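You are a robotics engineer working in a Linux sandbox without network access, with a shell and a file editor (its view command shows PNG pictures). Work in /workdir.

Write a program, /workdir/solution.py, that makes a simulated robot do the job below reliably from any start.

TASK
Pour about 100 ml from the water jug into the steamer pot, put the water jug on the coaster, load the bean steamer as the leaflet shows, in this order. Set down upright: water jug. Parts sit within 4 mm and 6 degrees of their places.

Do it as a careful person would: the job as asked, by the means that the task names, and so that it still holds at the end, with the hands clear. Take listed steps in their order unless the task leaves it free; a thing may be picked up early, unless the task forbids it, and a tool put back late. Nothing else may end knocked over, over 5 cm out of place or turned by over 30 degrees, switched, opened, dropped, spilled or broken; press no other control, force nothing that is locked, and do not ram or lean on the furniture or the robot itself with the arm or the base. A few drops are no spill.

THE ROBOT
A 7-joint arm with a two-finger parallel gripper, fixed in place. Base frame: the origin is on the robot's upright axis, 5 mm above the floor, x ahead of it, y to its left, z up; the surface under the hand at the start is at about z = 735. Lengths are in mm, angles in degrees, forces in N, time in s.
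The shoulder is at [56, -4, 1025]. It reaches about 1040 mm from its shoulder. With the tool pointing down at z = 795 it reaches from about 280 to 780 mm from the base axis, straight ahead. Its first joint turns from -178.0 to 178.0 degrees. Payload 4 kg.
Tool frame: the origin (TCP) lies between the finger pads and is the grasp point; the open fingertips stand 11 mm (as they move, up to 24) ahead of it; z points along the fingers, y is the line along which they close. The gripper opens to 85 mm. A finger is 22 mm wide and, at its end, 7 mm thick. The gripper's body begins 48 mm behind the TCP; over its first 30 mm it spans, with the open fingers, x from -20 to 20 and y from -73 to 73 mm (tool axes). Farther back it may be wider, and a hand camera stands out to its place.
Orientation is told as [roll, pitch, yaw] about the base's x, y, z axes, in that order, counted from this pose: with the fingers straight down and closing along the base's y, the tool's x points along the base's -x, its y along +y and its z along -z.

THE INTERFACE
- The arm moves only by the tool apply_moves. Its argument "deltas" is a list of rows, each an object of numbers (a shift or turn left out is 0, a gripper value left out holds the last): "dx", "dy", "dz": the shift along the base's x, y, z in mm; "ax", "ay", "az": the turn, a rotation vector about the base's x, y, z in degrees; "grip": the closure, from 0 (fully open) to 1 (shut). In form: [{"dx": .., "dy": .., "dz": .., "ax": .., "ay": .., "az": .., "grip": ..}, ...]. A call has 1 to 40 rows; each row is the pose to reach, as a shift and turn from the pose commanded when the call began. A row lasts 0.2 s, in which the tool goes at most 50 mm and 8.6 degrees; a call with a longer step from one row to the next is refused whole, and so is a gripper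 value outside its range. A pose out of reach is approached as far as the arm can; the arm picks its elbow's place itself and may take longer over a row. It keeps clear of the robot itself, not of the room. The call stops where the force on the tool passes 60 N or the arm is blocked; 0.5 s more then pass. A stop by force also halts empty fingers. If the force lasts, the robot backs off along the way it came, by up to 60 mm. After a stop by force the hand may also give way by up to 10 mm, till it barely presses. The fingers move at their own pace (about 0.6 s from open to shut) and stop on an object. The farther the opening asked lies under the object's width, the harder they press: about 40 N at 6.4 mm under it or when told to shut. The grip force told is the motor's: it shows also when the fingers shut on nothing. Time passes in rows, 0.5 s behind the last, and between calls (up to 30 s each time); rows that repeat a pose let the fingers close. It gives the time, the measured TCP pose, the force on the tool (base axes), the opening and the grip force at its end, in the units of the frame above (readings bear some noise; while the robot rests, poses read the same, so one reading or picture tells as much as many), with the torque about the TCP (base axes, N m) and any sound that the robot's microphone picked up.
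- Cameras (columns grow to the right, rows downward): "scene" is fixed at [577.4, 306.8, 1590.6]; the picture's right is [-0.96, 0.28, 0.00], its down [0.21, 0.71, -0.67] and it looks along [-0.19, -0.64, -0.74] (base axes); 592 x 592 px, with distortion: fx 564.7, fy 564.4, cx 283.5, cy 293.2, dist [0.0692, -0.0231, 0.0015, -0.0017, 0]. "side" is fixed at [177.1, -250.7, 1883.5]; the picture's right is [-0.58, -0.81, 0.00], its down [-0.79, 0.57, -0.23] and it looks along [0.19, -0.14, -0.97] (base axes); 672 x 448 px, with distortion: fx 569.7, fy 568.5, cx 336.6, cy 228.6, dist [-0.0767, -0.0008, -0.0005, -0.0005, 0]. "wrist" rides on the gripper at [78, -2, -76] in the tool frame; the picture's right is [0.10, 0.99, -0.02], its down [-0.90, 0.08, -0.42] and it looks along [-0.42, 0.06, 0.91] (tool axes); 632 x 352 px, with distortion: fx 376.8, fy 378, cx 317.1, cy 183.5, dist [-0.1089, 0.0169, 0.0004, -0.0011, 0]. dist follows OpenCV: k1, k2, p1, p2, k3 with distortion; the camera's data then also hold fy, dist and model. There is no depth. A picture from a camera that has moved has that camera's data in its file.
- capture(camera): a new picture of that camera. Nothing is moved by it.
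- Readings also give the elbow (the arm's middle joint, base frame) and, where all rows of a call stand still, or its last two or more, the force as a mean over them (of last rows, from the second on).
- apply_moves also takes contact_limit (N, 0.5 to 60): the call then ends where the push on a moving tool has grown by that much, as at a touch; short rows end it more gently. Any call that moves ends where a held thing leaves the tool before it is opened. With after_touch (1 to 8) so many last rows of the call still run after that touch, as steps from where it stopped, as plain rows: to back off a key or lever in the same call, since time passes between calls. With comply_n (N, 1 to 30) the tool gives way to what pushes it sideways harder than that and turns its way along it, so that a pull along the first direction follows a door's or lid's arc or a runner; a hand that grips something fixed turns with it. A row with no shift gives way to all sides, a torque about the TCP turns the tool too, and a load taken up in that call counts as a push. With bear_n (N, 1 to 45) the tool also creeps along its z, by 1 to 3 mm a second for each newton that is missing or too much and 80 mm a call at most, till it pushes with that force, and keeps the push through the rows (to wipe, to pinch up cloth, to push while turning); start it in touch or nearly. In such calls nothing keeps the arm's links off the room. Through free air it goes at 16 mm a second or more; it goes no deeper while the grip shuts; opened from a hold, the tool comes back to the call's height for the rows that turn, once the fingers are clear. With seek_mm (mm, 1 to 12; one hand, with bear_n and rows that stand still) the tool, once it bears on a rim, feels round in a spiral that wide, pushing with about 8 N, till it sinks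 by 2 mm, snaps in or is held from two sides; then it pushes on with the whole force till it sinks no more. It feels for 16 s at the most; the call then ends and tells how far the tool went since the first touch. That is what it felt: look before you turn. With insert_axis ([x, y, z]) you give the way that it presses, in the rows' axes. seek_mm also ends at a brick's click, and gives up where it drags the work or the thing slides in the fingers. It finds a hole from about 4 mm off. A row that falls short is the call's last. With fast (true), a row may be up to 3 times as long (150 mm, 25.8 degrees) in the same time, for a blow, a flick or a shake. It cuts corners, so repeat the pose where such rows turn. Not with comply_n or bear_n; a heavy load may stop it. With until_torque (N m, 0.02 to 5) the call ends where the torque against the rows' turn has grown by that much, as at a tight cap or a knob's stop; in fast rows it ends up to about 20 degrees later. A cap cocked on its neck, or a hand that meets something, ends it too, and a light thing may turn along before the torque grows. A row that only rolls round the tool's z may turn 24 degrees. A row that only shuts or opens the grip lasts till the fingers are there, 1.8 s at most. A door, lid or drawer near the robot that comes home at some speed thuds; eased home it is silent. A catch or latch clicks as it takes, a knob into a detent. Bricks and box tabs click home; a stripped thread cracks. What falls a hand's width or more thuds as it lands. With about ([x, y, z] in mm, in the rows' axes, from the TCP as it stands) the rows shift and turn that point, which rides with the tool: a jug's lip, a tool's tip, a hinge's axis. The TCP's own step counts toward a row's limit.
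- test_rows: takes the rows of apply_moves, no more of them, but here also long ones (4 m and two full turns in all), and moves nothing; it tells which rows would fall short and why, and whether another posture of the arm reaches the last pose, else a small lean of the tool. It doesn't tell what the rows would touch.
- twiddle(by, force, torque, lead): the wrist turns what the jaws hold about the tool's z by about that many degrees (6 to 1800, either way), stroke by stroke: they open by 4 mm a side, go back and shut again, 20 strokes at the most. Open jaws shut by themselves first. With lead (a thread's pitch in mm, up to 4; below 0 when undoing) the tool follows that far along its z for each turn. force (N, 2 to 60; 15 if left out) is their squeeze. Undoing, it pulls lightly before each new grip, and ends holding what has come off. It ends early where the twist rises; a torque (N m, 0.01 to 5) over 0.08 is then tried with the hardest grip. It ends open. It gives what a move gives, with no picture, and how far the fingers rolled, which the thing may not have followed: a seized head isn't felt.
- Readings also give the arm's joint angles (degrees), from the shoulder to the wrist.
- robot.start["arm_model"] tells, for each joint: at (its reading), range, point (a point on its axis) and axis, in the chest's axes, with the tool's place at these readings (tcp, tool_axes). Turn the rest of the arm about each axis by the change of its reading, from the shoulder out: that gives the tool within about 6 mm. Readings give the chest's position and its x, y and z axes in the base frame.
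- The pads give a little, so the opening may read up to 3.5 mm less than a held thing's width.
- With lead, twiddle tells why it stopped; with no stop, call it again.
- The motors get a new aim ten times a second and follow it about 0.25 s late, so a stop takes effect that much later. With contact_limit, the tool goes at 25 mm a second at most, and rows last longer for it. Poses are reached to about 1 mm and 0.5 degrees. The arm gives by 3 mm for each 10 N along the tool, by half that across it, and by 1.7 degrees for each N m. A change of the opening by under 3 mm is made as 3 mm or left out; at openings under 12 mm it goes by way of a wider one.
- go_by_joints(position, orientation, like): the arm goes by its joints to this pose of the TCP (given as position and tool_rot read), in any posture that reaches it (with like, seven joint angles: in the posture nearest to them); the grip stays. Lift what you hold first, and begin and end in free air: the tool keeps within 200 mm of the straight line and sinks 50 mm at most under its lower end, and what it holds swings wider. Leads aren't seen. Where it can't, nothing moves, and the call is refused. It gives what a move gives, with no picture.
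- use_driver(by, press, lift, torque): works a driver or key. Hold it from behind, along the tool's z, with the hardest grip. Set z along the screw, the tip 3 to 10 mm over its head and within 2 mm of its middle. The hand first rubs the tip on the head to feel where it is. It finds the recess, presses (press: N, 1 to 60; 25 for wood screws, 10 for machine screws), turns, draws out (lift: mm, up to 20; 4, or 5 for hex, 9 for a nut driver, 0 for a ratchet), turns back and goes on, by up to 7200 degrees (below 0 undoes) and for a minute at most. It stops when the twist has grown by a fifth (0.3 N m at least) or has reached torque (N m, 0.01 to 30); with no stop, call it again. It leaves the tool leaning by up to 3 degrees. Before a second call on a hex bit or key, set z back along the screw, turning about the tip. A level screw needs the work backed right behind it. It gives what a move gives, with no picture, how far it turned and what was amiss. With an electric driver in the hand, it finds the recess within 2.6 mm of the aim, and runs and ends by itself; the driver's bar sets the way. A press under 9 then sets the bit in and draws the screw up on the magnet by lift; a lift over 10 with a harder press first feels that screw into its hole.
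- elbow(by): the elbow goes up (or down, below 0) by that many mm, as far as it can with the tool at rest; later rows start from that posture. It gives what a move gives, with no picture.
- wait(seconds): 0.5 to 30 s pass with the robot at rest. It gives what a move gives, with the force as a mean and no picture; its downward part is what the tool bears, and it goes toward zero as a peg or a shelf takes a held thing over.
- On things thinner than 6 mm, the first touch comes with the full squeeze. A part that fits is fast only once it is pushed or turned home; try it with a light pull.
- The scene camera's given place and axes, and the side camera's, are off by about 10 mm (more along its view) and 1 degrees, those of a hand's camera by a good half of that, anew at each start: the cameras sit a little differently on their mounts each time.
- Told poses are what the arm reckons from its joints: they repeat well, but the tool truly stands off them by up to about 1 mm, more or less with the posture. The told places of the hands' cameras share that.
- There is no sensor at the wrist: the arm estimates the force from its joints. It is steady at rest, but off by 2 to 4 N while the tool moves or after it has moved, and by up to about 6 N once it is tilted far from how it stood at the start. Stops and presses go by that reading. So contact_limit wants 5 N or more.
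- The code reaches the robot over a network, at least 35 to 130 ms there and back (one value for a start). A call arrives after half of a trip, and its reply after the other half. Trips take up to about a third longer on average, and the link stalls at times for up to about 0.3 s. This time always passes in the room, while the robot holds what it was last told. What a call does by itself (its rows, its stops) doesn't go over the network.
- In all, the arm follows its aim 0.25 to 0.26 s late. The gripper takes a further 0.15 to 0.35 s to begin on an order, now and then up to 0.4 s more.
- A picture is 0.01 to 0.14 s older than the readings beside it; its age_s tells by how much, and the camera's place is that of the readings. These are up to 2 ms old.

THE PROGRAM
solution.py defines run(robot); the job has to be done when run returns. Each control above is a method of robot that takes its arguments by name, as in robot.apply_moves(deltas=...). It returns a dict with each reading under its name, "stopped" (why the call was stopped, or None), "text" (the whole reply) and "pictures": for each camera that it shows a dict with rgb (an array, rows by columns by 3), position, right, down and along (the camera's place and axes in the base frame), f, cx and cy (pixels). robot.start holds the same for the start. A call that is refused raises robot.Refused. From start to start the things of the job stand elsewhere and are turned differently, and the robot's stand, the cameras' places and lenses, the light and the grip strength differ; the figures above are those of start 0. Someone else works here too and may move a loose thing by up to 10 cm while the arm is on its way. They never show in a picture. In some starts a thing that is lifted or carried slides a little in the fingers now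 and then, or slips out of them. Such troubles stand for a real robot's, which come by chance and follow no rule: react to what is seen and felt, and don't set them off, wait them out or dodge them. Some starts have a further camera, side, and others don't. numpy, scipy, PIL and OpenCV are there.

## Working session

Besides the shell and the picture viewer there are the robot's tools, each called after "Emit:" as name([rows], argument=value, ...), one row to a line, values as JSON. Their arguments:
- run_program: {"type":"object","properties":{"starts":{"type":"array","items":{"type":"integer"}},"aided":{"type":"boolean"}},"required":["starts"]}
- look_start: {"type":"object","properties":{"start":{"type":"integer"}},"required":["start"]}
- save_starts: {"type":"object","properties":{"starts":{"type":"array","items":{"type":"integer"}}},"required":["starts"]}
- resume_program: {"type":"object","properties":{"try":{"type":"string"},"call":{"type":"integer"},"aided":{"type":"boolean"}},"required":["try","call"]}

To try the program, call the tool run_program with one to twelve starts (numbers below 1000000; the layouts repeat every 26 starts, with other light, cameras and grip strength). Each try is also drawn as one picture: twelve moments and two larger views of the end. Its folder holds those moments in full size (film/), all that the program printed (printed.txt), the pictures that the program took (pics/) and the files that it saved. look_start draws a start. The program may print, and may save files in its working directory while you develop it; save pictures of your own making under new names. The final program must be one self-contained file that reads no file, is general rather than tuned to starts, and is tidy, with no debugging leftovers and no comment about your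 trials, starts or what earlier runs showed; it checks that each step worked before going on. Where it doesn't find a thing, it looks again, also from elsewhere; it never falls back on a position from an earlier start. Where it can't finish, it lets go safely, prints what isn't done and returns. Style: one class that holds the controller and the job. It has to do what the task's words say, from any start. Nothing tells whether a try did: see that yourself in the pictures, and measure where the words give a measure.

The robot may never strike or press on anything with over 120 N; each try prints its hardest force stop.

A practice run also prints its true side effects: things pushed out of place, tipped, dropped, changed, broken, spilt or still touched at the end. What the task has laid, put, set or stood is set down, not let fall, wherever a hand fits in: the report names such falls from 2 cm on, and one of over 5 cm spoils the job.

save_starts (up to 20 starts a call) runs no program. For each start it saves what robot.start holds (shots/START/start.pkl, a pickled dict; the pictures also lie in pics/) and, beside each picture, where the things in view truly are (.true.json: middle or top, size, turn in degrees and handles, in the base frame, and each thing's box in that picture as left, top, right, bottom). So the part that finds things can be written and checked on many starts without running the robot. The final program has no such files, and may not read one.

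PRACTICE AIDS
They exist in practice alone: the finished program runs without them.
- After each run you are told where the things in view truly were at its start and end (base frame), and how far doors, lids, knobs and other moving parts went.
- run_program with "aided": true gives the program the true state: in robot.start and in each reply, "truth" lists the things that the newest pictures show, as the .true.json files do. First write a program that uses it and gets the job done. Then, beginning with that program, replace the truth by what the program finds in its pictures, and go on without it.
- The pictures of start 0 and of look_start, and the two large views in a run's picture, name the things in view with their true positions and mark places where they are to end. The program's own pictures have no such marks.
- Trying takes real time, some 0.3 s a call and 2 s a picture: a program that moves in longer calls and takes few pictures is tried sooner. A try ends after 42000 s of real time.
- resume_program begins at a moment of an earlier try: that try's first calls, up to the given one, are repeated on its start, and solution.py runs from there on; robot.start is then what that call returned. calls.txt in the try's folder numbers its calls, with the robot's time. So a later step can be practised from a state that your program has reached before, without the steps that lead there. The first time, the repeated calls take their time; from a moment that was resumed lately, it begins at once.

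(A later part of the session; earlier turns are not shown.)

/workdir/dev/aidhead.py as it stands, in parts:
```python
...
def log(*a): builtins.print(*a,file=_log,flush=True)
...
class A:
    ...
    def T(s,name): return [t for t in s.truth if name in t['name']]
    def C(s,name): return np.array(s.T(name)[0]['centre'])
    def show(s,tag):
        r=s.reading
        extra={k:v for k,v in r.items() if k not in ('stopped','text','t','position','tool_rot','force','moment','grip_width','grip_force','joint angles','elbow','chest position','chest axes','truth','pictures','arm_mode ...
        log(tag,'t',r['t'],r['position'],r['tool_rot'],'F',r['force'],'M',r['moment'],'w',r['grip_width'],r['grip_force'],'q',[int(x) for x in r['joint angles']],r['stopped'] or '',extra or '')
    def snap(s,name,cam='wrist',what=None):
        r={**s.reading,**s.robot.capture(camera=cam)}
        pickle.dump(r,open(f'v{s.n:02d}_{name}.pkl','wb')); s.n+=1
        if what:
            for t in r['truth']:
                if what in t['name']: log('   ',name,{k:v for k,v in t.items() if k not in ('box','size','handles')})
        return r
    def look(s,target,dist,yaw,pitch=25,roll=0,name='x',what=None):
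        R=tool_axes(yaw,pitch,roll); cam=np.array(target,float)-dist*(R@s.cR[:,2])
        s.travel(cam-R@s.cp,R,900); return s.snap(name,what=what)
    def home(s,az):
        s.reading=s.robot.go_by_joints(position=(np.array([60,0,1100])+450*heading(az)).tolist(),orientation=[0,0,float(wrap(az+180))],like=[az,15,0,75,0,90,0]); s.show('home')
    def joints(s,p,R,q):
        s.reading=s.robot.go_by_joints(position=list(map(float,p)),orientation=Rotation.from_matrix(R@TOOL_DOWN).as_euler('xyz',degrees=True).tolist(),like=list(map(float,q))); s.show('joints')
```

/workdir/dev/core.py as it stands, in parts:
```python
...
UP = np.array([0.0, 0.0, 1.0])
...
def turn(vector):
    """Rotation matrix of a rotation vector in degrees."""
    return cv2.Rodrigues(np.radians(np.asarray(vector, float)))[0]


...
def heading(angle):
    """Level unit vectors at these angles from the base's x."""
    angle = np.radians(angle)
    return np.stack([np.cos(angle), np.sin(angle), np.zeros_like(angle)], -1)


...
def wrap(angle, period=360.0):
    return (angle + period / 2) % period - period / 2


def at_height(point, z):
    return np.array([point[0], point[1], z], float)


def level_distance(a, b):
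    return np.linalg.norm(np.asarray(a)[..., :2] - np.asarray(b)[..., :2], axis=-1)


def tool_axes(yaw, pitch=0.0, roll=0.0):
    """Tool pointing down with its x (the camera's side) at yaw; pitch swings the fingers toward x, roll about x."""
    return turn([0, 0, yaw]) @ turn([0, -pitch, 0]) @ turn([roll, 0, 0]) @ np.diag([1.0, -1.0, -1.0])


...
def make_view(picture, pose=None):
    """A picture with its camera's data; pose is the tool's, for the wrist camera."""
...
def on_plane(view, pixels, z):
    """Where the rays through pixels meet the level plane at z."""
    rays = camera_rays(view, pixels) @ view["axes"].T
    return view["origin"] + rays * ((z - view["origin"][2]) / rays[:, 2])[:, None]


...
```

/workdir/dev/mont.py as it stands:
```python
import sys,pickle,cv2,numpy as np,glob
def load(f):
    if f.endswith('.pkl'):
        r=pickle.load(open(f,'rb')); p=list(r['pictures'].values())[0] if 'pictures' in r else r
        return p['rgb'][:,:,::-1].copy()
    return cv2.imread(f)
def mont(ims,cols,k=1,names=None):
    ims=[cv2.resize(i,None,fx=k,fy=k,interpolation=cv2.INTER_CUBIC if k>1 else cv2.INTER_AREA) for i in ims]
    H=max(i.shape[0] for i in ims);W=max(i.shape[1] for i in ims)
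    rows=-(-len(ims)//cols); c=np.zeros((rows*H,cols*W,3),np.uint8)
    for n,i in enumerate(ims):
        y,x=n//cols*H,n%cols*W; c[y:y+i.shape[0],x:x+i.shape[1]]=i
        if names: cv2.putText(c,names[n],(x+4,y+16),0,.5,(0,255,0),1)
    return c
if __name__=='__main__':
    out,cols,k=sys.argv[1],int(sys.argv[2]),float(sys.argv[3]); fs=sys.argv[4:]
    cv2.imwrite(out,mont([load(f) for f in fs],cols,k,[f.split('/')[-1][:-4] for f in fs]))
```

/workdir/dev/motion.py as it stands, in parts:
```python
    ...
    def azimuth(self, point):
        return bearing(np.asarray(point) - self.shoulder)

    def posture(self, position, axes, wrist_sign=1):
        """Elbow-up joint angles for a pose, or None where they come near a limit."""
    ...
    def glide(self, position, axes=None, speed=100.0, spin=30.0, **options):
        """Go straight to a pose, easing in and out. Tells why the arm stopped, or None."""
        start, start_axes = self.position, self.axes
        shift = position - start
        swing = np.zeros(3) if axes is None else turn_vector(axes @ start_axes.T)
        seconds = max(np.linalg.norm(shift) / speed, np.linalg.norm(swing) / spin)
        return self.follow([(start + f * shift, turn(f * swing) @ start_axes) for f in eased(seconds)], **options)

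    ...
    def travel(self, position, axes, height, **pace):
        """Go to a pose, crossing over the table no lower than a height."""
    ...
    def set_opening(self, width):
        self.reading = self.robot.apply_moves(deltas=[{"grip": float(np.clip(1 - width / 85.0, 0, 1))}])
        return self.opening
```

View /workdir/tmp/a.png

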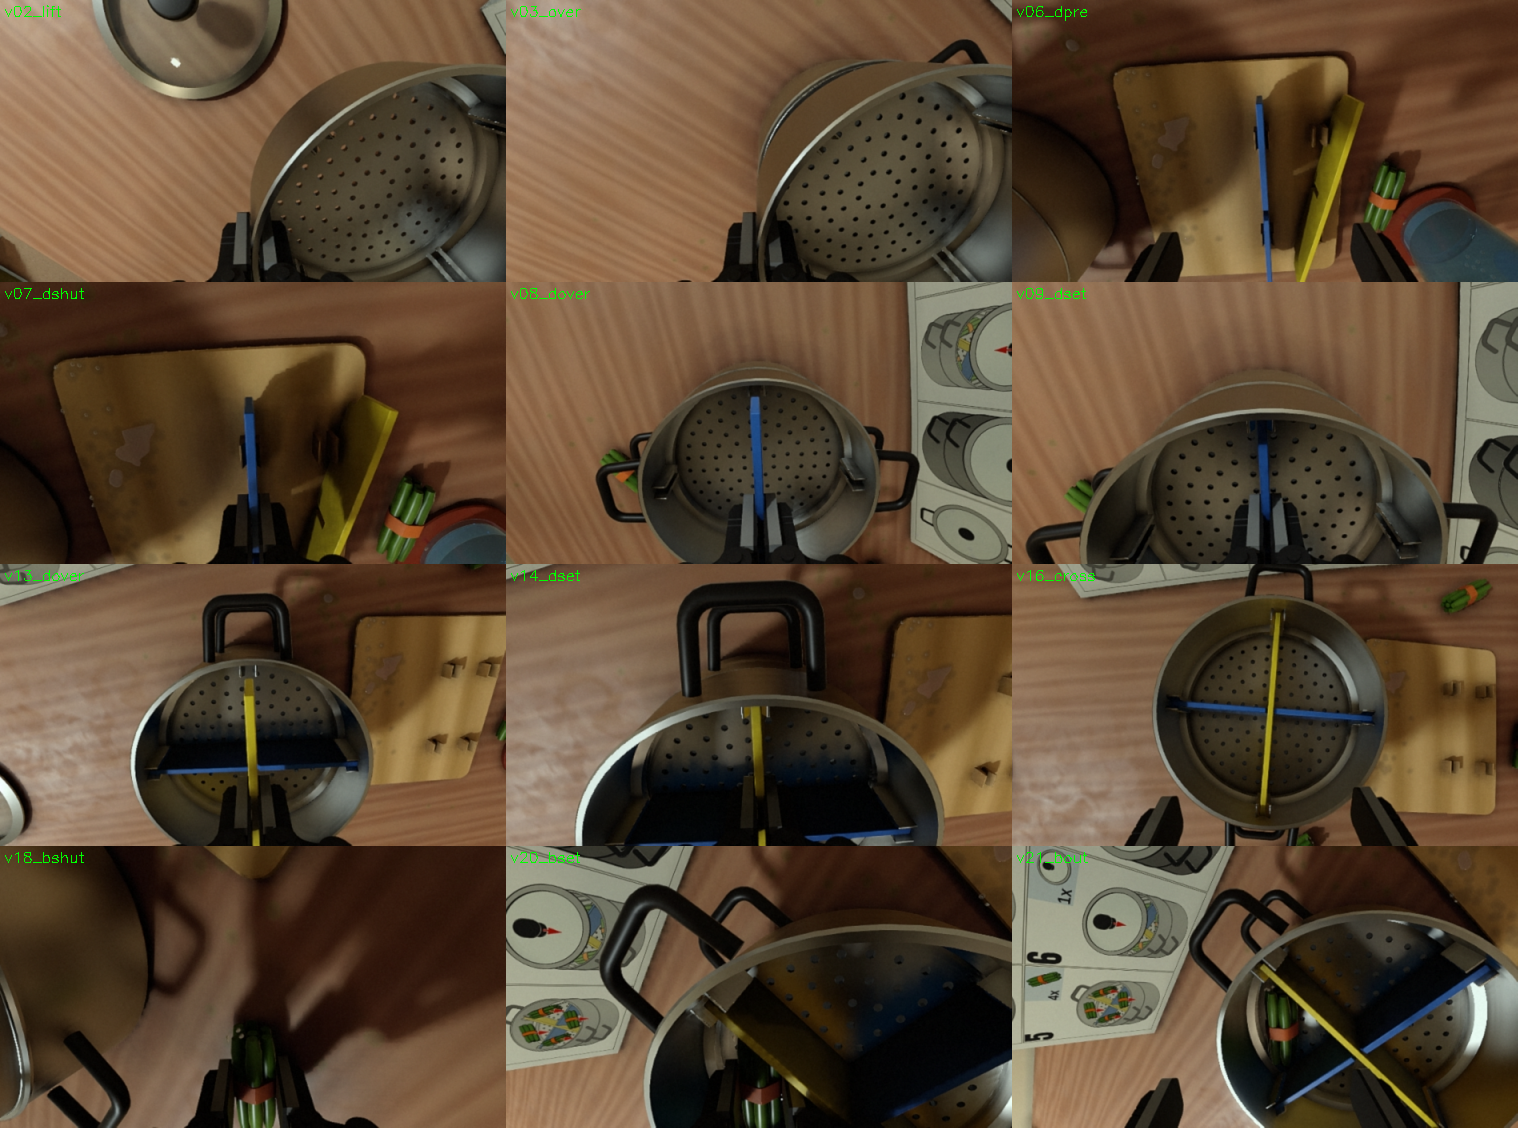

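```bash
cd /workdir; awk '$2>183 && $2<197' runs/006_start29/calls.txt | tr '\n' ';'; cat > dev/run4.py <<'E'

def run(robot):
    b=A(robot); z=b.T('pot')[0]['foot_top_z'][0]+0.4
    pot=at_height(b.C('pot'),z); az=b.azimuth(pot)
    def bask():
        r=robot.capture(camera='wrist'); t=[t for t in r['truth'] if 'basket' in t['name']][0]
        return at_height(t['centre'],z+64),az+wrap(t['yaw']+90-az,180),t['centre']
    c,a,_=bask(); b.set_opening(28)
    for roll in (0,4,8,12):
        for rr in (44,47,50):
            R=tool_axes(a+45-90,0,roll); g=c+rr*heading(a+45)+11.3*UP-19*R[:,2]
            b.travel(g+35*UP,R,z+190)
            b.glide(g-3*UP,R,speed=12,contact_limit=5); d=b.position-g; F=b.reading['force']; c,a,cc=bask()
            log(roll,rr,'short',d[2].round(1),'rad',(d@heading(a+45)).round(1),'Fr',(F@heading(a+45)).round(1),F[2],cc,'r now',level_distance(b.position+19*R[:,2],c).round(1))
            b.glide(g+35*UP,R,speed=40)
    b.glide(g+100*UP,R)
    for w in (28,0):
        b.set_opening(w); R=tool_axes(25); p=at_height([450,150],z)
        b.travel(p+35*UP,R,z+190); b.glide(p+10*UP,R,speed=6,contact_limit=5); log('table',w,b.position-p,b.reading['force']); b.glide(p+35*UP)
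    b.set_opening(85); b.glide(p+300*UP)
    L=np.array([854,-105,877.]); n=heading(-5); s=heading(85)
    for k in (0,10):
        b.look(L+152*s-50*n-65*UP,150,-5+k,60,name='leaf')
E
cat dev/core.py dev/aidhead.py dev/motion.py dev/run4.py > solution.py
```

```text
116 183.9 s apply_moves;117 184.0 s capture;118 185.1 s apply_moves;119 186.9 s apply_moves;120 188.4 s apply_moves;121 188.5 s capture;122 190.3 s apply_moves;123 190.3 s capture;124 191.3 s apply_moves;125 194.0 s apply_moves;126 195.8 s apply_moves;127 195.8 s capture;
```

Emit:
resume_program(try="runs/006_start29", call=123, aided=true)

```text
start 29: the program ran to its end; ended at 309 s after 71 calls; force stops 0; side effects: none; picture: runs/007_start29/film.png
truly, at the start (base frame, mm): water jug middle [600.0, -478.0, 792.0], turned -134.0 degrees; steamer pot middle [586.0, -84.0, 779.0], turned -106.0 degrees; coaster middle [428.0, -425.0, 747.0], turned -116.0 degrees; steamer basket middle [591.0, 134.0, 774.0], turned -92.0 degrees; steamer lid middle [596.0, 319.0, 773.0], turned -94.0 degrees; steamer divider middle [531.0, -289.0, 772.0], turned 164.0 degrees; steamer divider middle [520.0, -329.0, 772.0], turned 151.0 degrees; green bean bundle middle [488.0, -383.0, 756.0], turned -26.0 degrees; green bean bundle middle [516.0, -594.0, 756.0], turned -18.0 degrees; green bean bundle middle [431.0, -76.0, 756.0], turned -67.0 degrees; green bean bundle middle [684.0, -355.0, 756.0], turned -74.0 degrees
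truly, at the end (base frame, mm): water jug middle [424.0, -437.0, 798.0], turned -127.0 degrees; steamer pot middle [586.0, -84.0, 779.0], turned -107.0 degrees; coaster middle [428.0, -425.0, 747.0], turned -116.0 degrees; steamer basket middle [587.0, -84.0, 834.0], turned -106.0 degrees; steamer lid middle [596.0, 319.0, 773.0], turned -94.0 degrees; steamer divider middle [587.0, -84.0, 828.0], turned -106.0 degrees; steamer divider middle [586.0, -84.0, 828.0], turned 164.0 degrees; green bean bundle middle [488.0, -383.0, 756.0], turned -26.0 degrees; green bean bundle middle [516.0, -594.0, 756.0], turned -18.0 degrees; green bean bundle middle [431.0, -76.0, 756.0], turned -67.0 degrees; green bean bundle middle [684.0, -355.0, 756.0], turned -74.0 degrees; leaflet middle [854.0, -105.0, 877.0], turned -95.0 degrees; small cutting board middle [536.0, -270.0, 755.0], turned -106.0 degrees
```

```bash
cd /workdir; cat runs/007_start29/log.txt; python3 dev/mont.py tmp/a.png 1 2 runs/007_start29/v00*
```

```text
0 44 short 8.1 rad 0.5 Fr 1.1 2.1 [587.0, -84.0, 834.0] r now 44.5
0 47 short 10.0 rad 0.4 Fr -0.4 2.6 [587.0, -84.0, 834.0] r now 47.4
0 50 short 10.9 rad -0.3 Fr 0.1 3.6 [587.0, -84.0, 834.0] r now 49.7
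4 44 short 3.9 rad 0.2 Fr 0.5 1.9 [587.0, -84.0, 834.0] r now 44.2
4 47 short 5.6 rad -0.2 Fr 0.8 2.9 [587.0, -84.0, 834.0] r now 46.8
4 50 short 7.1 rad -0.3 Fr 0.5 3.1 [587.0, -84.0, 834.0] r now 49.7
8 44 short 0.2 rad 0.7 Fr 1.2 3.1 [587.0, -84.0, 834.0] r now 44.7
8 47 short 1.8 rad 0.1 Fr 0.9 2.6 [587.0, -84.0, 834.0] r now 47.1
8 50 short 3.7 rad -0.0 Fr 0.6 1.8 [587.0, -84.0, 834.0] r now 50.0
12 44 short 1.6 rad 0.5 Fr 0.7 3.3 [587.0, -84.0, 834.0] r now 44.5
12 47 short 0.8 rad -0.2 Fr 1.1 2.7 [587.0, -84.0, 834.0] r now 46.8
12 50 short 0.0 rad 0.5 Fr 1.0 3.2 [587.0, -84.0, 834.0] r now 50.5
table 28 [ 0.7 -0.6 23.6] [1.5, 0.6, 2.3]
table 0 [-0.3  0.6 23.8] [1.0, -0.7, 2.3]
```

View /workdir/tmp/a.png

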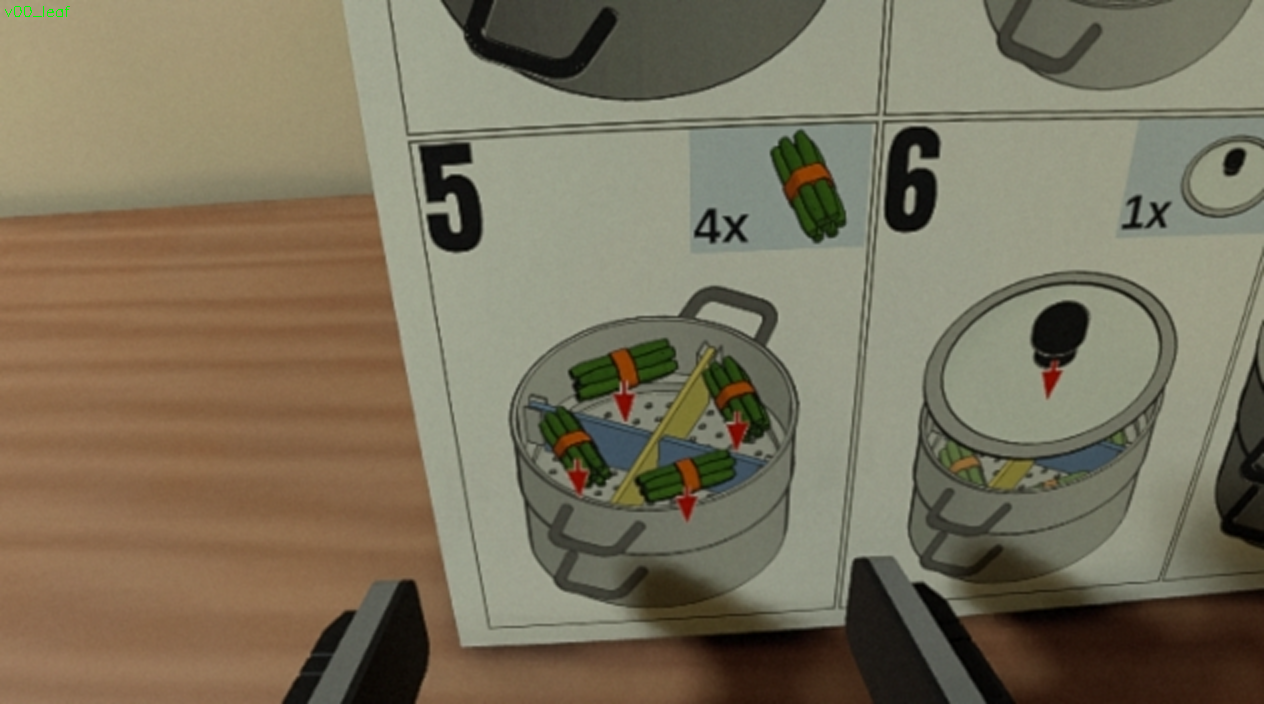

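```bash
cd /workdir; cat > dev/run5.py <<'E'

def run(robot):
    b=A(robot); z=b.T('pot')[0]['foot_top_z'][0]
    sc=make_view(robot.start['pictures']['scene']); aim=on_plane(sc,[sc['lens'][:2,2]],740)[0]; az=b.azimuth(aim)
    b.home(az)
    for da,r,p in ((27,600,28),(0,520,20),(0,690,32),(-27,690,36),(-30,520,20)):
        R=tool_axes(az+da,p); cam=at_height(b.shoulder+r*heading(az+da),1200)
        b.travel(cam-R@b.cp,R,1000); b.truth=b.snap('survey')['truth']+b.truth
    bas=at_height(b.C('basket'),z+4); a=b.azimuth(bas)
    for dy,p,ro,off,d in ((0,25,0,0,270),(0,25,27,-80,270),(80,5,-8,70,290),(80,48,-10,0,270),(0,25,-27,80,270),(-80,5,8,-70,290),(-80,48,10,0,270)):
        R=tool_axes(a+dy,p,ro); cam=bas-R@b.cR@[off,-10,d]; log(b.posture(cam-R@b.cp,R))
        b.travel(cam-R@b.cp,R,900); b.snap('cal'); b.show('cal')
    lid,pot,jug,co=b.C('lid'),b.C('pot'),b.C('jug'),b.C('coaster')
    b.look(lid,270,b.azimuth(lid),name='lid')
    b.look(pot,330,b.azimuth(pot),name='pot')
    dv=np.mean([t['centre'] for t in b.T('divider')],0)
    b.look(dv,270,b.azimuth(dv),name='div')
    b.look(dv,270,b.azimuth(dv),25,-25,name='div')
    b.look(co,280,b.azimuth(co),name='coaster')
    r=b.look(jug,260,b.azimuth(jug),30,name='jug'); b.show('jug')
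    r=b.look(jug,250,b.azimuth(jug),52,name='jug'); b.show('jug')
    t=[t for t in r['truth'] if 'jug' in t['name']][0]; h=t['yaw']; jug=at_height(t['centre'],z)-12*heading(h)
    R=tool_axes(h+90,66); R=turn(heading(h+90)*3.5)@R
    g=jug+64.5*heading(h)+50*UP-15*R[:,2]
    pre=g-70*R[:,2]; hov=pre+100*UP
    q=b.posture(hov,R,-1); log(q,b.posture(g,R,-1),b.posture(g,R,1))
    if q is None: q=b.posture(hov,R,1)
    b.joints(hov,R,q); b.glide(pre,R); b.show('pre'); b.snap('jugpre')
E
cat dev/core.py dev/aidhead.py dev/motion.py dev/run5.py > solution.py
```

```text
(no output)
```

Emit:
run_program(starts=[26,27,28,30,31,32,33,34,35,36,37,15], aided=true)

```text
start 26: the program ran to its end; ended at 100 s after 63 calls; force stops 0; side effects: none; picture: runs/008_start26/film.png
truly, at the start (base frame, mm): water jug middle [230.0, -774.0, 782.0], turned -112.0 degrees; steamer pot middle [445.0, -456.0, 770.0], turned -123.0 degrees; coaster middle [119.0, -694.0, 738.0], turned -101.0 degrees; steamer basket middle [591.0, -297.0, 765.0], turned -108.0 degrees; steamer lid middle [695.0, -135.0, 763.0], turned -127.0 degrees; steamer divider middle [281.0, -637.0, 763.0], turned 150.0 degrees; steamer divider middle [263.0, -662.0, 763.0], turned 150.0 degrees; green bean bundle middle [91.0, -528.0, 746.0], turned -101.0 degrees; green bean bundle middle [293.0, -552.0, 754.0], turned -58.0 degrees; green bean bundle middle [142.0, -782.0, 746.0], turned -180.0 degrees; green bean bundle middle [163.0, -481.0, 746.0], turned 151.0 degrees
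truly, at the end (base frame, mm): water jug middle [230.0, -774.0, 782.0], turned -112.0 degrees; steamer pot middle [445.0, -456.0, 770.0], turned -123.0 degrees; coaster middle [119.0, -694.0, 738.0], turned -101.0 degrees; steamer basket middle [591.0, -297.0, 765.0], turned -108.0 degrees; steamer lid middle [695.0, -135.0, 763.0], turned -127.0 degrees; steamer divider middle [281.0, -637.0, 763.0], turned 150.0 degrees; steamer divider middle [263.0, -662.0, 763.0], turned 150.0 degrees; green bean bundle middle [91.0, -528.0, 746.0], turned -101.0 degrees; green bean bundle middle [293.0, -552.0, 754.0], turned -58.0 degrees; green bean bundle middle [142.0, -782.0, 746.0], turned -180.0 degrees; green bean bundle middle [163.0, -481.0, 746.0], turned 151.0 degrees; small cutting board middle [291.0, -619.0, 746.0], turned -120.0 degrees

start 27: the program ran to its end; ended at 109 s after 66 calls; force stops 0; side effects: none; picture: runs/008_start27/film.png
truly, at the start (base frame, mm): water jug middle [671.0, -376.0, 778.0], turned -77.0 degrees; steamer pot middle [625.0, 33.0, 766.0], turned -81.0 degrees; coaster middle [532.0, -361.0, 734.0], turned -105.0 degrees; steamer basket middle [626.0, 219.0, 761.0], turned -108.0 degrees; steamer lid middle [539.0, 430.0, 759.0], turned -110.0 degrees; steamer divider middle [610.0, -184.0, 759.0], turned -174.0 degrees; steamer divider middle [599.0, -226.0, 759.0], turned 173.0 degrees; green bean bundle middle [444.0, -156.0, 742.0], turned -91.0 degrees; green bean bundle middle [545.0, -118.0, 750.0], turned 98.0 degrees; green bean bundle middle [710.0, -119.0, 750.0], turned -48.0 degrees; green bean bundle middle [755.0, -349.0, 742.0], turned 126.0 degrees
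truly, at the end (base frame, mm): water jug middle [671.0, -376.0, 778.0], turned -77.0 degrees; steamer pot middle [625.0, 33.0, 766.0], turned -81.0 degrees; coaster middle [532.0, -361.0, 734.0], turned -105.0 degrees; steamer basket middle [626.0, 219.0, 761.0], turned -108.0 degrees; steamer lid middle [539.0, 430.0, 759.0], turned -110.0 degrees; steamer divider middle [610.0, -184.0, 759.0], turned -174.0 degrees; steamer divider middle [599.0, -226.0, 759.0], turned 173.0 degrees; green bean bundle middle [444.0, -156.0, 742.0], turned -91.0 degrees; green bean bundle middle [545.0, -118.0, 750.0], turned 98.0 degrees; green bean bundle middle [710.0, -119.0, 750.0], turned -48.0 degrees; green bean bundle middle [755.0, -349.0, 742.0], turned 126.0 degrees; small cutting board middle [607.0, -165.0, 742.0], turned -97.0 degrees

start 28: the program ran to its end; ended at 98 s after 61 calls; force stops 0; side effects: none; picture: runs/008_start28/film.png
truly, at the start (base frame, mm): water jug middle [250.0, -777.0, 797.0], turned -151.0 degrees; steamer pot middle [493.0, -457.0, 784.0], turned -136.0 degrees; coaster middle [169.0, -687.0, 752.0], turned -126.0 degrees; steamer basket middle [614.0, -302.0, 779.0], turned -114.0 degrees; steamer lid middle [759.0, -144.0, 777.0], turned -133.0 degrees; steamer divider middle [310.0, -610.0, 777.0], turned 148.0 degrees; steamer divider middle [276.0, -634.0, 777.0], turned 132.0 degrees; green bean bundle middle [381.0, -865.0, 760.0], turned -160.0 degrees; green bean bundle middle [311.0, -243.0, 760.0], turned -175.0 degrees; green bean bundle middle [57.0, -672.0, 760.0], turned 172.0 degrees; green bean bundle middle [187.0, -457.0, 760.0], turned 108.0 degrees
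truly, at the end (base frame, mm): water jug middle [250.0, -777.0, 797.0], turned -151.0 degrees; steamer pot middle [493.0, -457.0, 784.0], turned -136.0 degrees; coaster middle [169.0, -687.0, 752.0], turned -126.0 degrees; steamer basket middle [614.0, -302.0, 779.0], turned -114.0 degrees; steamer lid middle [759.0, -144.0, 777.0], turned -133.0 degrees; steamer divider middle [310.0, -610.0, 777.0], turned 148.0 degrees; steamer divider middle [276.0, -634.0, 777.0], turned 132.0 degrees; green bean bundle middle [381.0, -865.0, 760.0], turned -160.0 degrees; green bean bundle middle [311.0, -243.0, 760.0], turned -175.0 degrees; green bean bundle middle [57.0, -672.0, 760.0], turned 172.0 degrees; green bean bundle middle [187.0, -457.0, 760.0], turned 108.0 degrees; small cutting board middle [321.0, -592.0, 760.0], turned -138.0 degrees

start 30: the program ran to its end; ended at 103 s after 63 calls; force stops 0; side effects: none; picture: runs/008_start30/film.png
truly, at the start (base frame, mm): water jug middle [666.0, -467.0, 785.0], turned -110.0 degrees; steamer pot middle [658.0, -69.0, 773.0], turned -110.0 degrees; coaster middle [525.0, -433.0, 741.0], turned -93.0 degrees; steamer basket middle [636.0, 153.0, 768.0], turned -82.0 degrees; steamer lid middle [659.0, 362.0, 766.0], turned -94.0 degrees; steamer divider middle [620.0, -297.0, 766.0], turned 170.0 degrees; steamer divider middle [613.0, -339.0, 766.0], turned 170.0 degrees; green bean bundle middle [420.0, -465.0, 749.0], turned -64.0 degrees; green bean bundle middle [484.0, -550.0, 749.0], turned 11.0 degrees; green bean bundle middle [435.0, -191.0, 749.0], turned 148.0 degrees; green bean bundle middle [391.0, -263.0, 749.0], turned -38.0 degrees
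truly, at the end (base frame, mm): water jug middle [666.0, -467.0, 785.0], turned -110.0 degrees; steamer pot middle [658.0, -69.0, 773.0], turned -110.0 degrees; coaster middle [525.0, -433.0, 741.0], turned -93.0 degrees; steamer basket middle [544.0, 156.0, 768.0], turned -82.0 degrees; steamer lid middle [659.0, 362.0, 766.0], turned -94.0 degrees; steamer divider middle [620.0, -297.0, 766.0], turned 170.0 degrees; steamer divider middle [613.0, -339.0, 766.0], turned 170.0 degrees; green bean bundle middle [420.0, -465.0, 749.0], turned -64.0 degrees; green bean bundle middle [484.0, -550.0, 749.0], turned 11.0 degrees; green bean bundle middle [435.0, -191.0, 749.0], turned 148.0 degrees; green bean bundle middle [391.0, -263.0, 749.0], turned -38.0 degrees; small cutting board middle [624.0, -278.0, 749.0], turned -100.0 degrees

start 31: the program ran to its end; ended at 102 s after 64 calls; force stops 0; side effects: none; picture: runs/008_start31/film.png
truly, at the start (base frame, mm): water jug middle [207.0, -800.0, 780.0], turned -165.0 degrees; steamer pot middle [427.0, -464.0, 768.0], turned -114.0 degrees; coaster middle [106.0, -688.0, 736.0], turned -141.0 degrees; steamer basket middle [545.0, -301.0, 763.0], turned -126.0 degrees; steamer lid middle [700.0, -169.0, 761.0], turned -121.0 degrees; steamer divider middle [262.0, -607.0, 761.0], turned -41.0 degrees; steamer divider middle [227.0, -630.0, 761.0], turned 123.0 degrees; green bean bundle middle [47.0, -609.0, 744.0], turned 79.0 degrees; green bean bundle middle [-13.0, -713.0, 744.0], turned -106.0 degrees; green bean bundle middle [343.0, -798.0, 744.0], turned 146.0 degrees; green bean bundle middle [152.0, -648.0, 744.0], turned 143.0 degrees
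truly, at the end (base frame, mm): water jug middle [207.0, -800.0, 780.0], turned -165.0 degrees; steamer pot middle [427.0, -464.0, 768.0], turned -114.0 degrees; coaster middle [106.0, -688.0, 736.0], turned -141.0 degrees; steamer basket middle [545.0, -301.0, 763.0], turned -126.0 degrees; steamer lid middle [700.0, -169.0, 761.0], turned -121.0 degrees; steamer divider middle [262.0, -607.0, 761.0], turned -41.0 degrees; steamer divider middle [227.0, -630.0, 761.0], turned 123.0 degrees; green bean bundle middle [47.0, -609.0, 744.0], turned 79.0 degrees; green bean bundle middle [-13.0, -713.0, 744.0], turned -106.0 degrees; green bean bundle middle [343.0, -798.0, 744.0], turned 146.0 degrees; green bean bundle middle [152.0, -648.0, 744.0], turned 143.0 degrees; small cutting board middle [279.0, -596.0, 744.0], turned -147.0 degrees

start 32: the program ran to its end; ended at 94 s after 61 calls; force stops 0; side effects: none; picture: runs/008_start32/film.png
truly, at the start (base frame, mm): water jug middle [614.0, -503.0, 789.0], turned -152.0 degrees; steamer pot middle [564.0, -84.0, 776.0], turned -117.0 degrees; coaster middle [429.0, -461.0, 744.0], turned -87.0 degrees; steamer basket middle [616.0, 120.0, 771.0], turned -94.0 degrees; steamer lid middle [634.0, 339.0, 770.0], turned -90.0 degrees; steamer divider middle [567.0, -314.0, 769.0], turned 172.0 degrees; steamer divider middle [561.0, -355.0, 769.0], turned 172.0 degrees; green bean bundle middle [380.0, -420.0, 757.0], turned -19.0 degrees; green bean bundle middle [351.0, -294.0, 753.0], turned -108.0 degrees; green bean bundle middle [661.0, -272.0, 761.0], turned -25.0 degrees; green bean bundle middle [718.0, -355.0, 753.0], turned -160.0 degrees
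truly, at the end (base frame, mm): water jug middle [614.0, -503.0, 789.0], turned -152.0 degrees; steamer pot middle [564.0, -84.0, 776.0], turned -117.0 degrees; coaster middle [429.0, -461.0, 744.0], turned -87.0 degrees; steamer basket middle [616.0, 120.0, 771.0], turned -94.0 degrees; steamer lid middle [634.0, 339.0, 770.0], turned -90.0 degrees; steamer divider middle [567.0, -314.0, 769.0], turned 172.0 degrees; steamer divider middle [561.0, -355.0, 769.0], turned 172.0 degrees; green bean bundle middle [380.0, -420.0, 757.0], turned -19.0 degrees; green bean bundle middle [351.0, -294.0, 753.0], turned -108.0 degrees; green bean bundle middle [661.0, -272.0, 761.0], turned -25.0 degrees; green bean bundle middle [718.0, -355.0, 753.0], turned -160.0 degrees; small cutting board middle [570.0, -294.0, 752.0], turned -98.0 degrees

start 33: the program ran to its end; ended at 105 s after 65 calls; force stops 0; side effects: none; picture: runs/008_start33/film.png
truly, at the start (base frame, mm): water jug middle [611.0, -493.0, 787.0], turned -124.0 degrees; steamer pot middle [581.0, -99.0, 775.0], turned -88.0 degrees; coaster middle [467.0, -472.0, 743.0], turned -125.0 degrees; steamer basket middle [607.0, 111.0, 770.0], turned -113.0 degrees; steamer lid middle [677.0, 318.0, 768.0], turned -124.0 degrees; steamer divider middle [534.0, -325.0, 768.0], turned 169.0 degrees; steamer divider middle [535.0, -368.0, 768.0], turned 170.0 degrees; green bean bundle middle [380.0, -228.0, 751.0], turned 23.0 degrees; green bean bundle middle [528.0, -563.0, 751.0], turned -95.0 degrees; green bean bundle middle [611.0, -283.0, 759.0], turned 24.0 degrees; green bean bundle middle [702.0, -271.0, 751.0], turned -37.0 degrees; small cutting board middle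 [551.0, -308.0, 751.0], turned -115.0 degrees
truly, at the end (base frame, mm): water jug middle [611.0, -493.0, 787.0], turned -124.0 degrees; steamer pot middle [581.0, -99.0, 775.0], turned -88.0 degrees; coaster middle [467.0, -472.0, 743.0], turned -125.0 degrees; steamer basket middle [607.0, 111.0, 770.0], turned -113.0 degrees; steamer lid middle [677.0, 318.0, 768.0], turned -124.0 degrees; steamer divider middle [534.0, -325.0, 768.0], turned 169.0 degrees; steamer divider middle [535.0, -368.0, 768.0], turned 170.0 degrees; green bean bundle middle [380.0, -228.0, 751.0], turned 23.0 degrees; green bean bundle middle [528.0, -563.0, 751.0], turned -95.0 degrees; green bean bundle middle [611.0, -283.0, 759.0], turned 24.0 degrees; green bean bundle middle [702.0, -271.0, 751.0], turned -37.0 degrees; small cutting board middle [551.0, -308.0, 751.0], turned -115.0 degrees

start 34: the program ran to its end; ended at 92 s after 61 calls; force stops 0; side effects: none; picture: runs/008_start34/film.png
truly, at the start (base frame, mm): water jug middle [648.0, -298.0, 779.0], turned -102.0 degrees; steamer pot middle [674.0, 104.0, 767.0], turned -80.0 degrees; coaster middle [522.0, -262.0, 735.0], turned -83.0 degrees; steamer basket middle [654.0, 284.0, 762.0], turned -92.0 degrees; steamer lid middle [699.0, 519.0, 760.0], turned -69.0 degrees; steamer divider middle [613.0, -106.0, 760.0], turned -10.0 degrees; steamer divider middle [597.0, -159.0, 760.0], turned 171.0 degrees; green bean bundle middle [766.0, -48.0, 743.0], turned 149.0 degrees; green bean bundle middle [838.0, -277.0, 743.0], turned 64.0 degrees; green bean bundle middle [658.0, -40.0, 751.0], turned 137.0 degrees; green bean bundle middle [463.0, 24.0, 743.0], turned -65.0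 degrees
truly, at the end (base frame, mm): water jug middle [648.0, -298.0, 779.0], turned -102.0 degrees; steamer pot middle [674.0, 104.0, 767.0], turned -80.0 degrees; coaster middle [522.0, -262.0, 735.0], turned -83.0 degrees; steamer basket middle [654.0, 284.0, 762.0], turned -92.0 degrees; steamer lid middle [699.0, 519.0, 760.0], turned -69.0 degrees; steamer divider middle [613.0, -106.0, 760.0], turned -10.0 degrees; steamer divider middle [597.0, -159.0, 760.0], turned 171.0 degrees; green bean bundle middle [766.0, -48.0, 743.0], turned 149.0 degrees; green bean bundle middle [838.0, -277.0, 743.0], turned 64.0 degrees; green bean bundle middle [658.0, -40.0, 751.0], turned 137.0 degrees; green bean bundle middle [463.0, 24.0, 743.0], turned -65.0 degrees; small cutting board middle [607.0, -98.0, 743.0], turned -99.0 degrees

start 35: the program ran to its end; ended at 105 s after 63 calls; force stops 0; side effects: none; picture: runs/008_start35/film.png
truly, at the start (base frame, mm): water jug middle [629.0, -515.0, 789.0], turned -98.0 degrees; steamer pot middle [592.0, -118.0, 776.0], turned -92.0 degrees; coaster middle [494.0, -465.0, 744.0], turned -108.0 degrees; steamer basket middle [635.0, 76.0, 771.0], turned -109.0 degrees; steamer lid middle [625.0, 316.0, 770.0], turned -121.0 degrees; steamer divider middle [550.0, -316.0, 769.0], turned 166.0 degrees; steamer divider middle [540.0, -357.0, 769.0], turned 166.0 degrees; green bean bundle middle [554.0, -506.0, 753.0], turned -133.0 degrees; green bean bundle middle [378.0, -272.0, 753.0], turned -44.0 degrees; green bean bundle middle [390.0, -443.0, 753.0], turned -167.0 degrees; green bean bundle middle [737.0, -402.0, 753.0], turned 126.0 degrees; small cutting board middle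 [554.0, -297.0, 752.0], turned -104.0 degrees
truly, at the end (base frame, mm): water jug middle [629.0, -515.0, 789.0], turned -98.0 degrees; steamer pot middle [592.0, -118.0, 776.0], turned -92.0 degrees; coaster middle [494.0, -465.0, 744.0], turned -108.0 degrees; steamer basket middle [635.0, 76.0, 771.0], turned -109.0 degrees; steamer lid middle [625.0, 316.0, 770.0], turned -121.0 degrees; steamer divider middle [550.0, -316.0, 769.0], turned 166.0 degrees; steamer divider middle [540.0, -357.0, 769.0], turned 166.0 degrees; green bean bundle middle [554.0, -506.0, 753.0], turned -133.0 degrees; green bean bundle middle [378.0, -272.0, 753.0], turned -44.0 degrees; green bean bundle middle [390.0, -443.0, 753.0], turned -167.0 degrees; green bean bundle middle [737.0, -402.0, 753.0], turned 126.0 degrees; small cutting board middle [554.0, -297.0, 752.0], turned -104.0 degrees

start 36: the program ran to its end; ended at 89 s after 60 calls; force stops 0; side effects: none; picture: runs/008_start36/film.png
truly, at the start (base frame, mm): water jug middle [728.0, -204.0, 787.0], turned -98.0 degrees; steamer pot middle [602.0, 160.0, 775.0], turned -99.0 degrees; coaster middle [623.0, -227.0, 743.0], turned -65.0 degrees; steamer basket middle [616.0, 362.0, 770.0], turned -83.0 degrees; steamer lid middle [558.0, 589.0, 768.0], turned -102.0 degrees; steamer divider middle [664.0, -50.0, 768.0], turned 177.0 degrees; steamer divider middle [667.0, -103.0, 768.0], turned -169.0 degrees; green bean bundle middle [539.0, -218.0, 751.0], turned -68.0 degrees; green bean bundle middle [629.0, 1.0, 759.0], turned -110.0 degrees; green bean bundle middle [553.0, 18.0, 759.0], turned -174.0 degrees; green bean bundle middle [859.0, -93.0, 751.0], turned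 11.0 degrees
truly, at the end (base frame, mm): water jug middle [728.0, -204.0, 787.0], turned -98.0 degrees; steamer pot middle [602.0, 160.0, 775.0], turned -99.0 degrees; coaster middle [623.0, -227.0, 743.0], turned -65.0 degrees; steamer basket middle [616.0, 362.0, 770.0], turned -83.0 degrees; steamer lid middle [558.0, 589.0, 768.0], turned -102.0 degrees; steamer divider middle [664.0, -50.0, 768.0], turned 177.0 degrees; steamer divider middle [667.0, -103.0, 768.0], turned -169.0 degrees; green bean bundle middle [539.0, -218.0, 751.0], turned -68.0 degrees; green bean bundle middle [629.0, 1.0, 759.0], turned -110.0 degrees; green bean bundle middle [553.0, 18.0, 759.0], turned -174.0 degrees; green bean bundle middle [859.0, -93.0, 751.0], turned 11.0 degrees; small cutting board middle [654.0, -30.0, 751.0], turned -80.0 degrees

start 37: the program ran to its end; ended at 95 s after 60 calls; force stops 0; side effects: none; picture: runs/008_start37/film.png
truly, at the start (base frame, mm): water jug middle [657.0, -286.0, 788.0], turned -90.0 degrees; steamer pot middle [678.0, 123.0, 775.0], turned -109.0 degrees; coaster middle [508.0, -289.0, 743.0], turned -86.0 degrees; steamer basket middle [662.0, 305.0, 770.0], turned -106.0 degrees; steamer lid middle [708.0, 524.0, 769.0], turned -113.0 degrees; steamer divider middle [603.0, -82.0, 768.0], turned 176.0 degrees; steamer divider middle [603.0, -135.0, 768.0], turned 172.0 degrees; green bean bundle middle [427.0, -161.0, 752.0], turned 99.0 degrees; green bean bundle middle [783.0, -318.0, 752.0], turned 97.0 degrees; green bean bundle middle [423.0, -290.0, 752.0], turned -24.0 degrees; green bean bundle middle [637.0, -33.0, 760.0], turned -132.0 degrees; small cutting board middle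 [611.0, -74.0, 751.0], turned -98.0 degrees
truly, at the end (base frame, mm): water jug middle [657.0, -286.0, 788.0], turned -90.0 degrees; steamer pot middle [678.0, 123.0, 775.0], turned -109.0 degrees; coaster middle [508.0, -289.0, 743.0], turned -86.0 degrees; steamer basket middle [662.0, 305.0, 770.0], turned -106.0 degrees; steamer lid middle [708.0, 524.0, 769.0], turned -113.0 degrees; steamer divider middle [603.0, -82.0, 768.0], turned 176.0 degrees; steamer divider middle [603.0, -135.0, 768.0], turned 172.0 degrees; green bean bundle middle [427.0, -161.0, 752.0], turned 99.0 degrees; green bean bundle middle [783.0, -318.0, 752.0], turned 97.0 degrees; green bean bundle middle [423.0, -290.0, 752.0], turned -24.0 degrees; green bean bundle middle [637.0, -33.0, 760.0], turned -132.0 degrees; small cutting board middle [611.0, -74.0, 751.0], turned -98.0 degrees

start 15: the program ran to its end; ended at 99 s after 62 calls; force stops 0; side effects: none; picture: runs/008_start15/film.png
truly, at the start (base frame, mm): water jug middle [679.0, -436.0, 784.0], turned -70.0 degrees; steamer pot middle [661.0, -34.0, 772.0], turned -113.0 degrees; coaster middle [520.0, -434.0, 740.0], turned -117.0 degrees; steamer basket middle [649.0, 172.0, 767.0], turned -87.0 degrees; steamer lid middle [677.0, 376.0, 765.0], turned -85.0 degrees; steamer divider middle [600.0, -265.0, 765.0], turned 170.0 degrees; steamer divider middle [592.0, -306.0, 765.0], turned 170.0 degrees; green bean bundle middle [423.0, -248.0, 748.0], turned -140.0 degrees; green bean bundle middle [478.0, -77.0, 748.0], turned -85.0 degrees; green bean bundle middle [772.0, -308.0, 748.0], turned 171.0 degrees; green bean bundle middle [733.0, -164.0, 748.0], turned 1.0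 degrees
truly, at the end (base frame, mm): water jug middle [679.0, -436.0, 784.0], turned -70.0 degrees; steamer pot middle [661.0, -34.0, 772.0], turned -113.0 degrees; coaster middle [520.0, -434.0, 740.0], turned -117.0 degrees; steamer basket middle [649.0, 172.0, 767.0], turned -87.0 degrees; steamer lid middle [677.0, 376.0, 765.0], turned -85.0 degrees; steamer divider middle [600.0, -265.0, 765.0], turned 170.0 degrees; steamer divider middle [592.0, -306.0, 765.0], turned 170.0 degrees; green bean bundle middle [423.0, -248.0, 748.0], turned -140.0 degrees; green bean bundle middle [478.0, -77.0, 748.0], turned -85.0 degrees; green bean bundle middle [772.0, -308.0, 748.0], turned 171.0 degrees; green bean bundle middle [733.0, -164.0, 748.0], turned 1.0 degrees; small cutting board middle [603.0, -245.0, 748.0], turned -100.0 degrees
```

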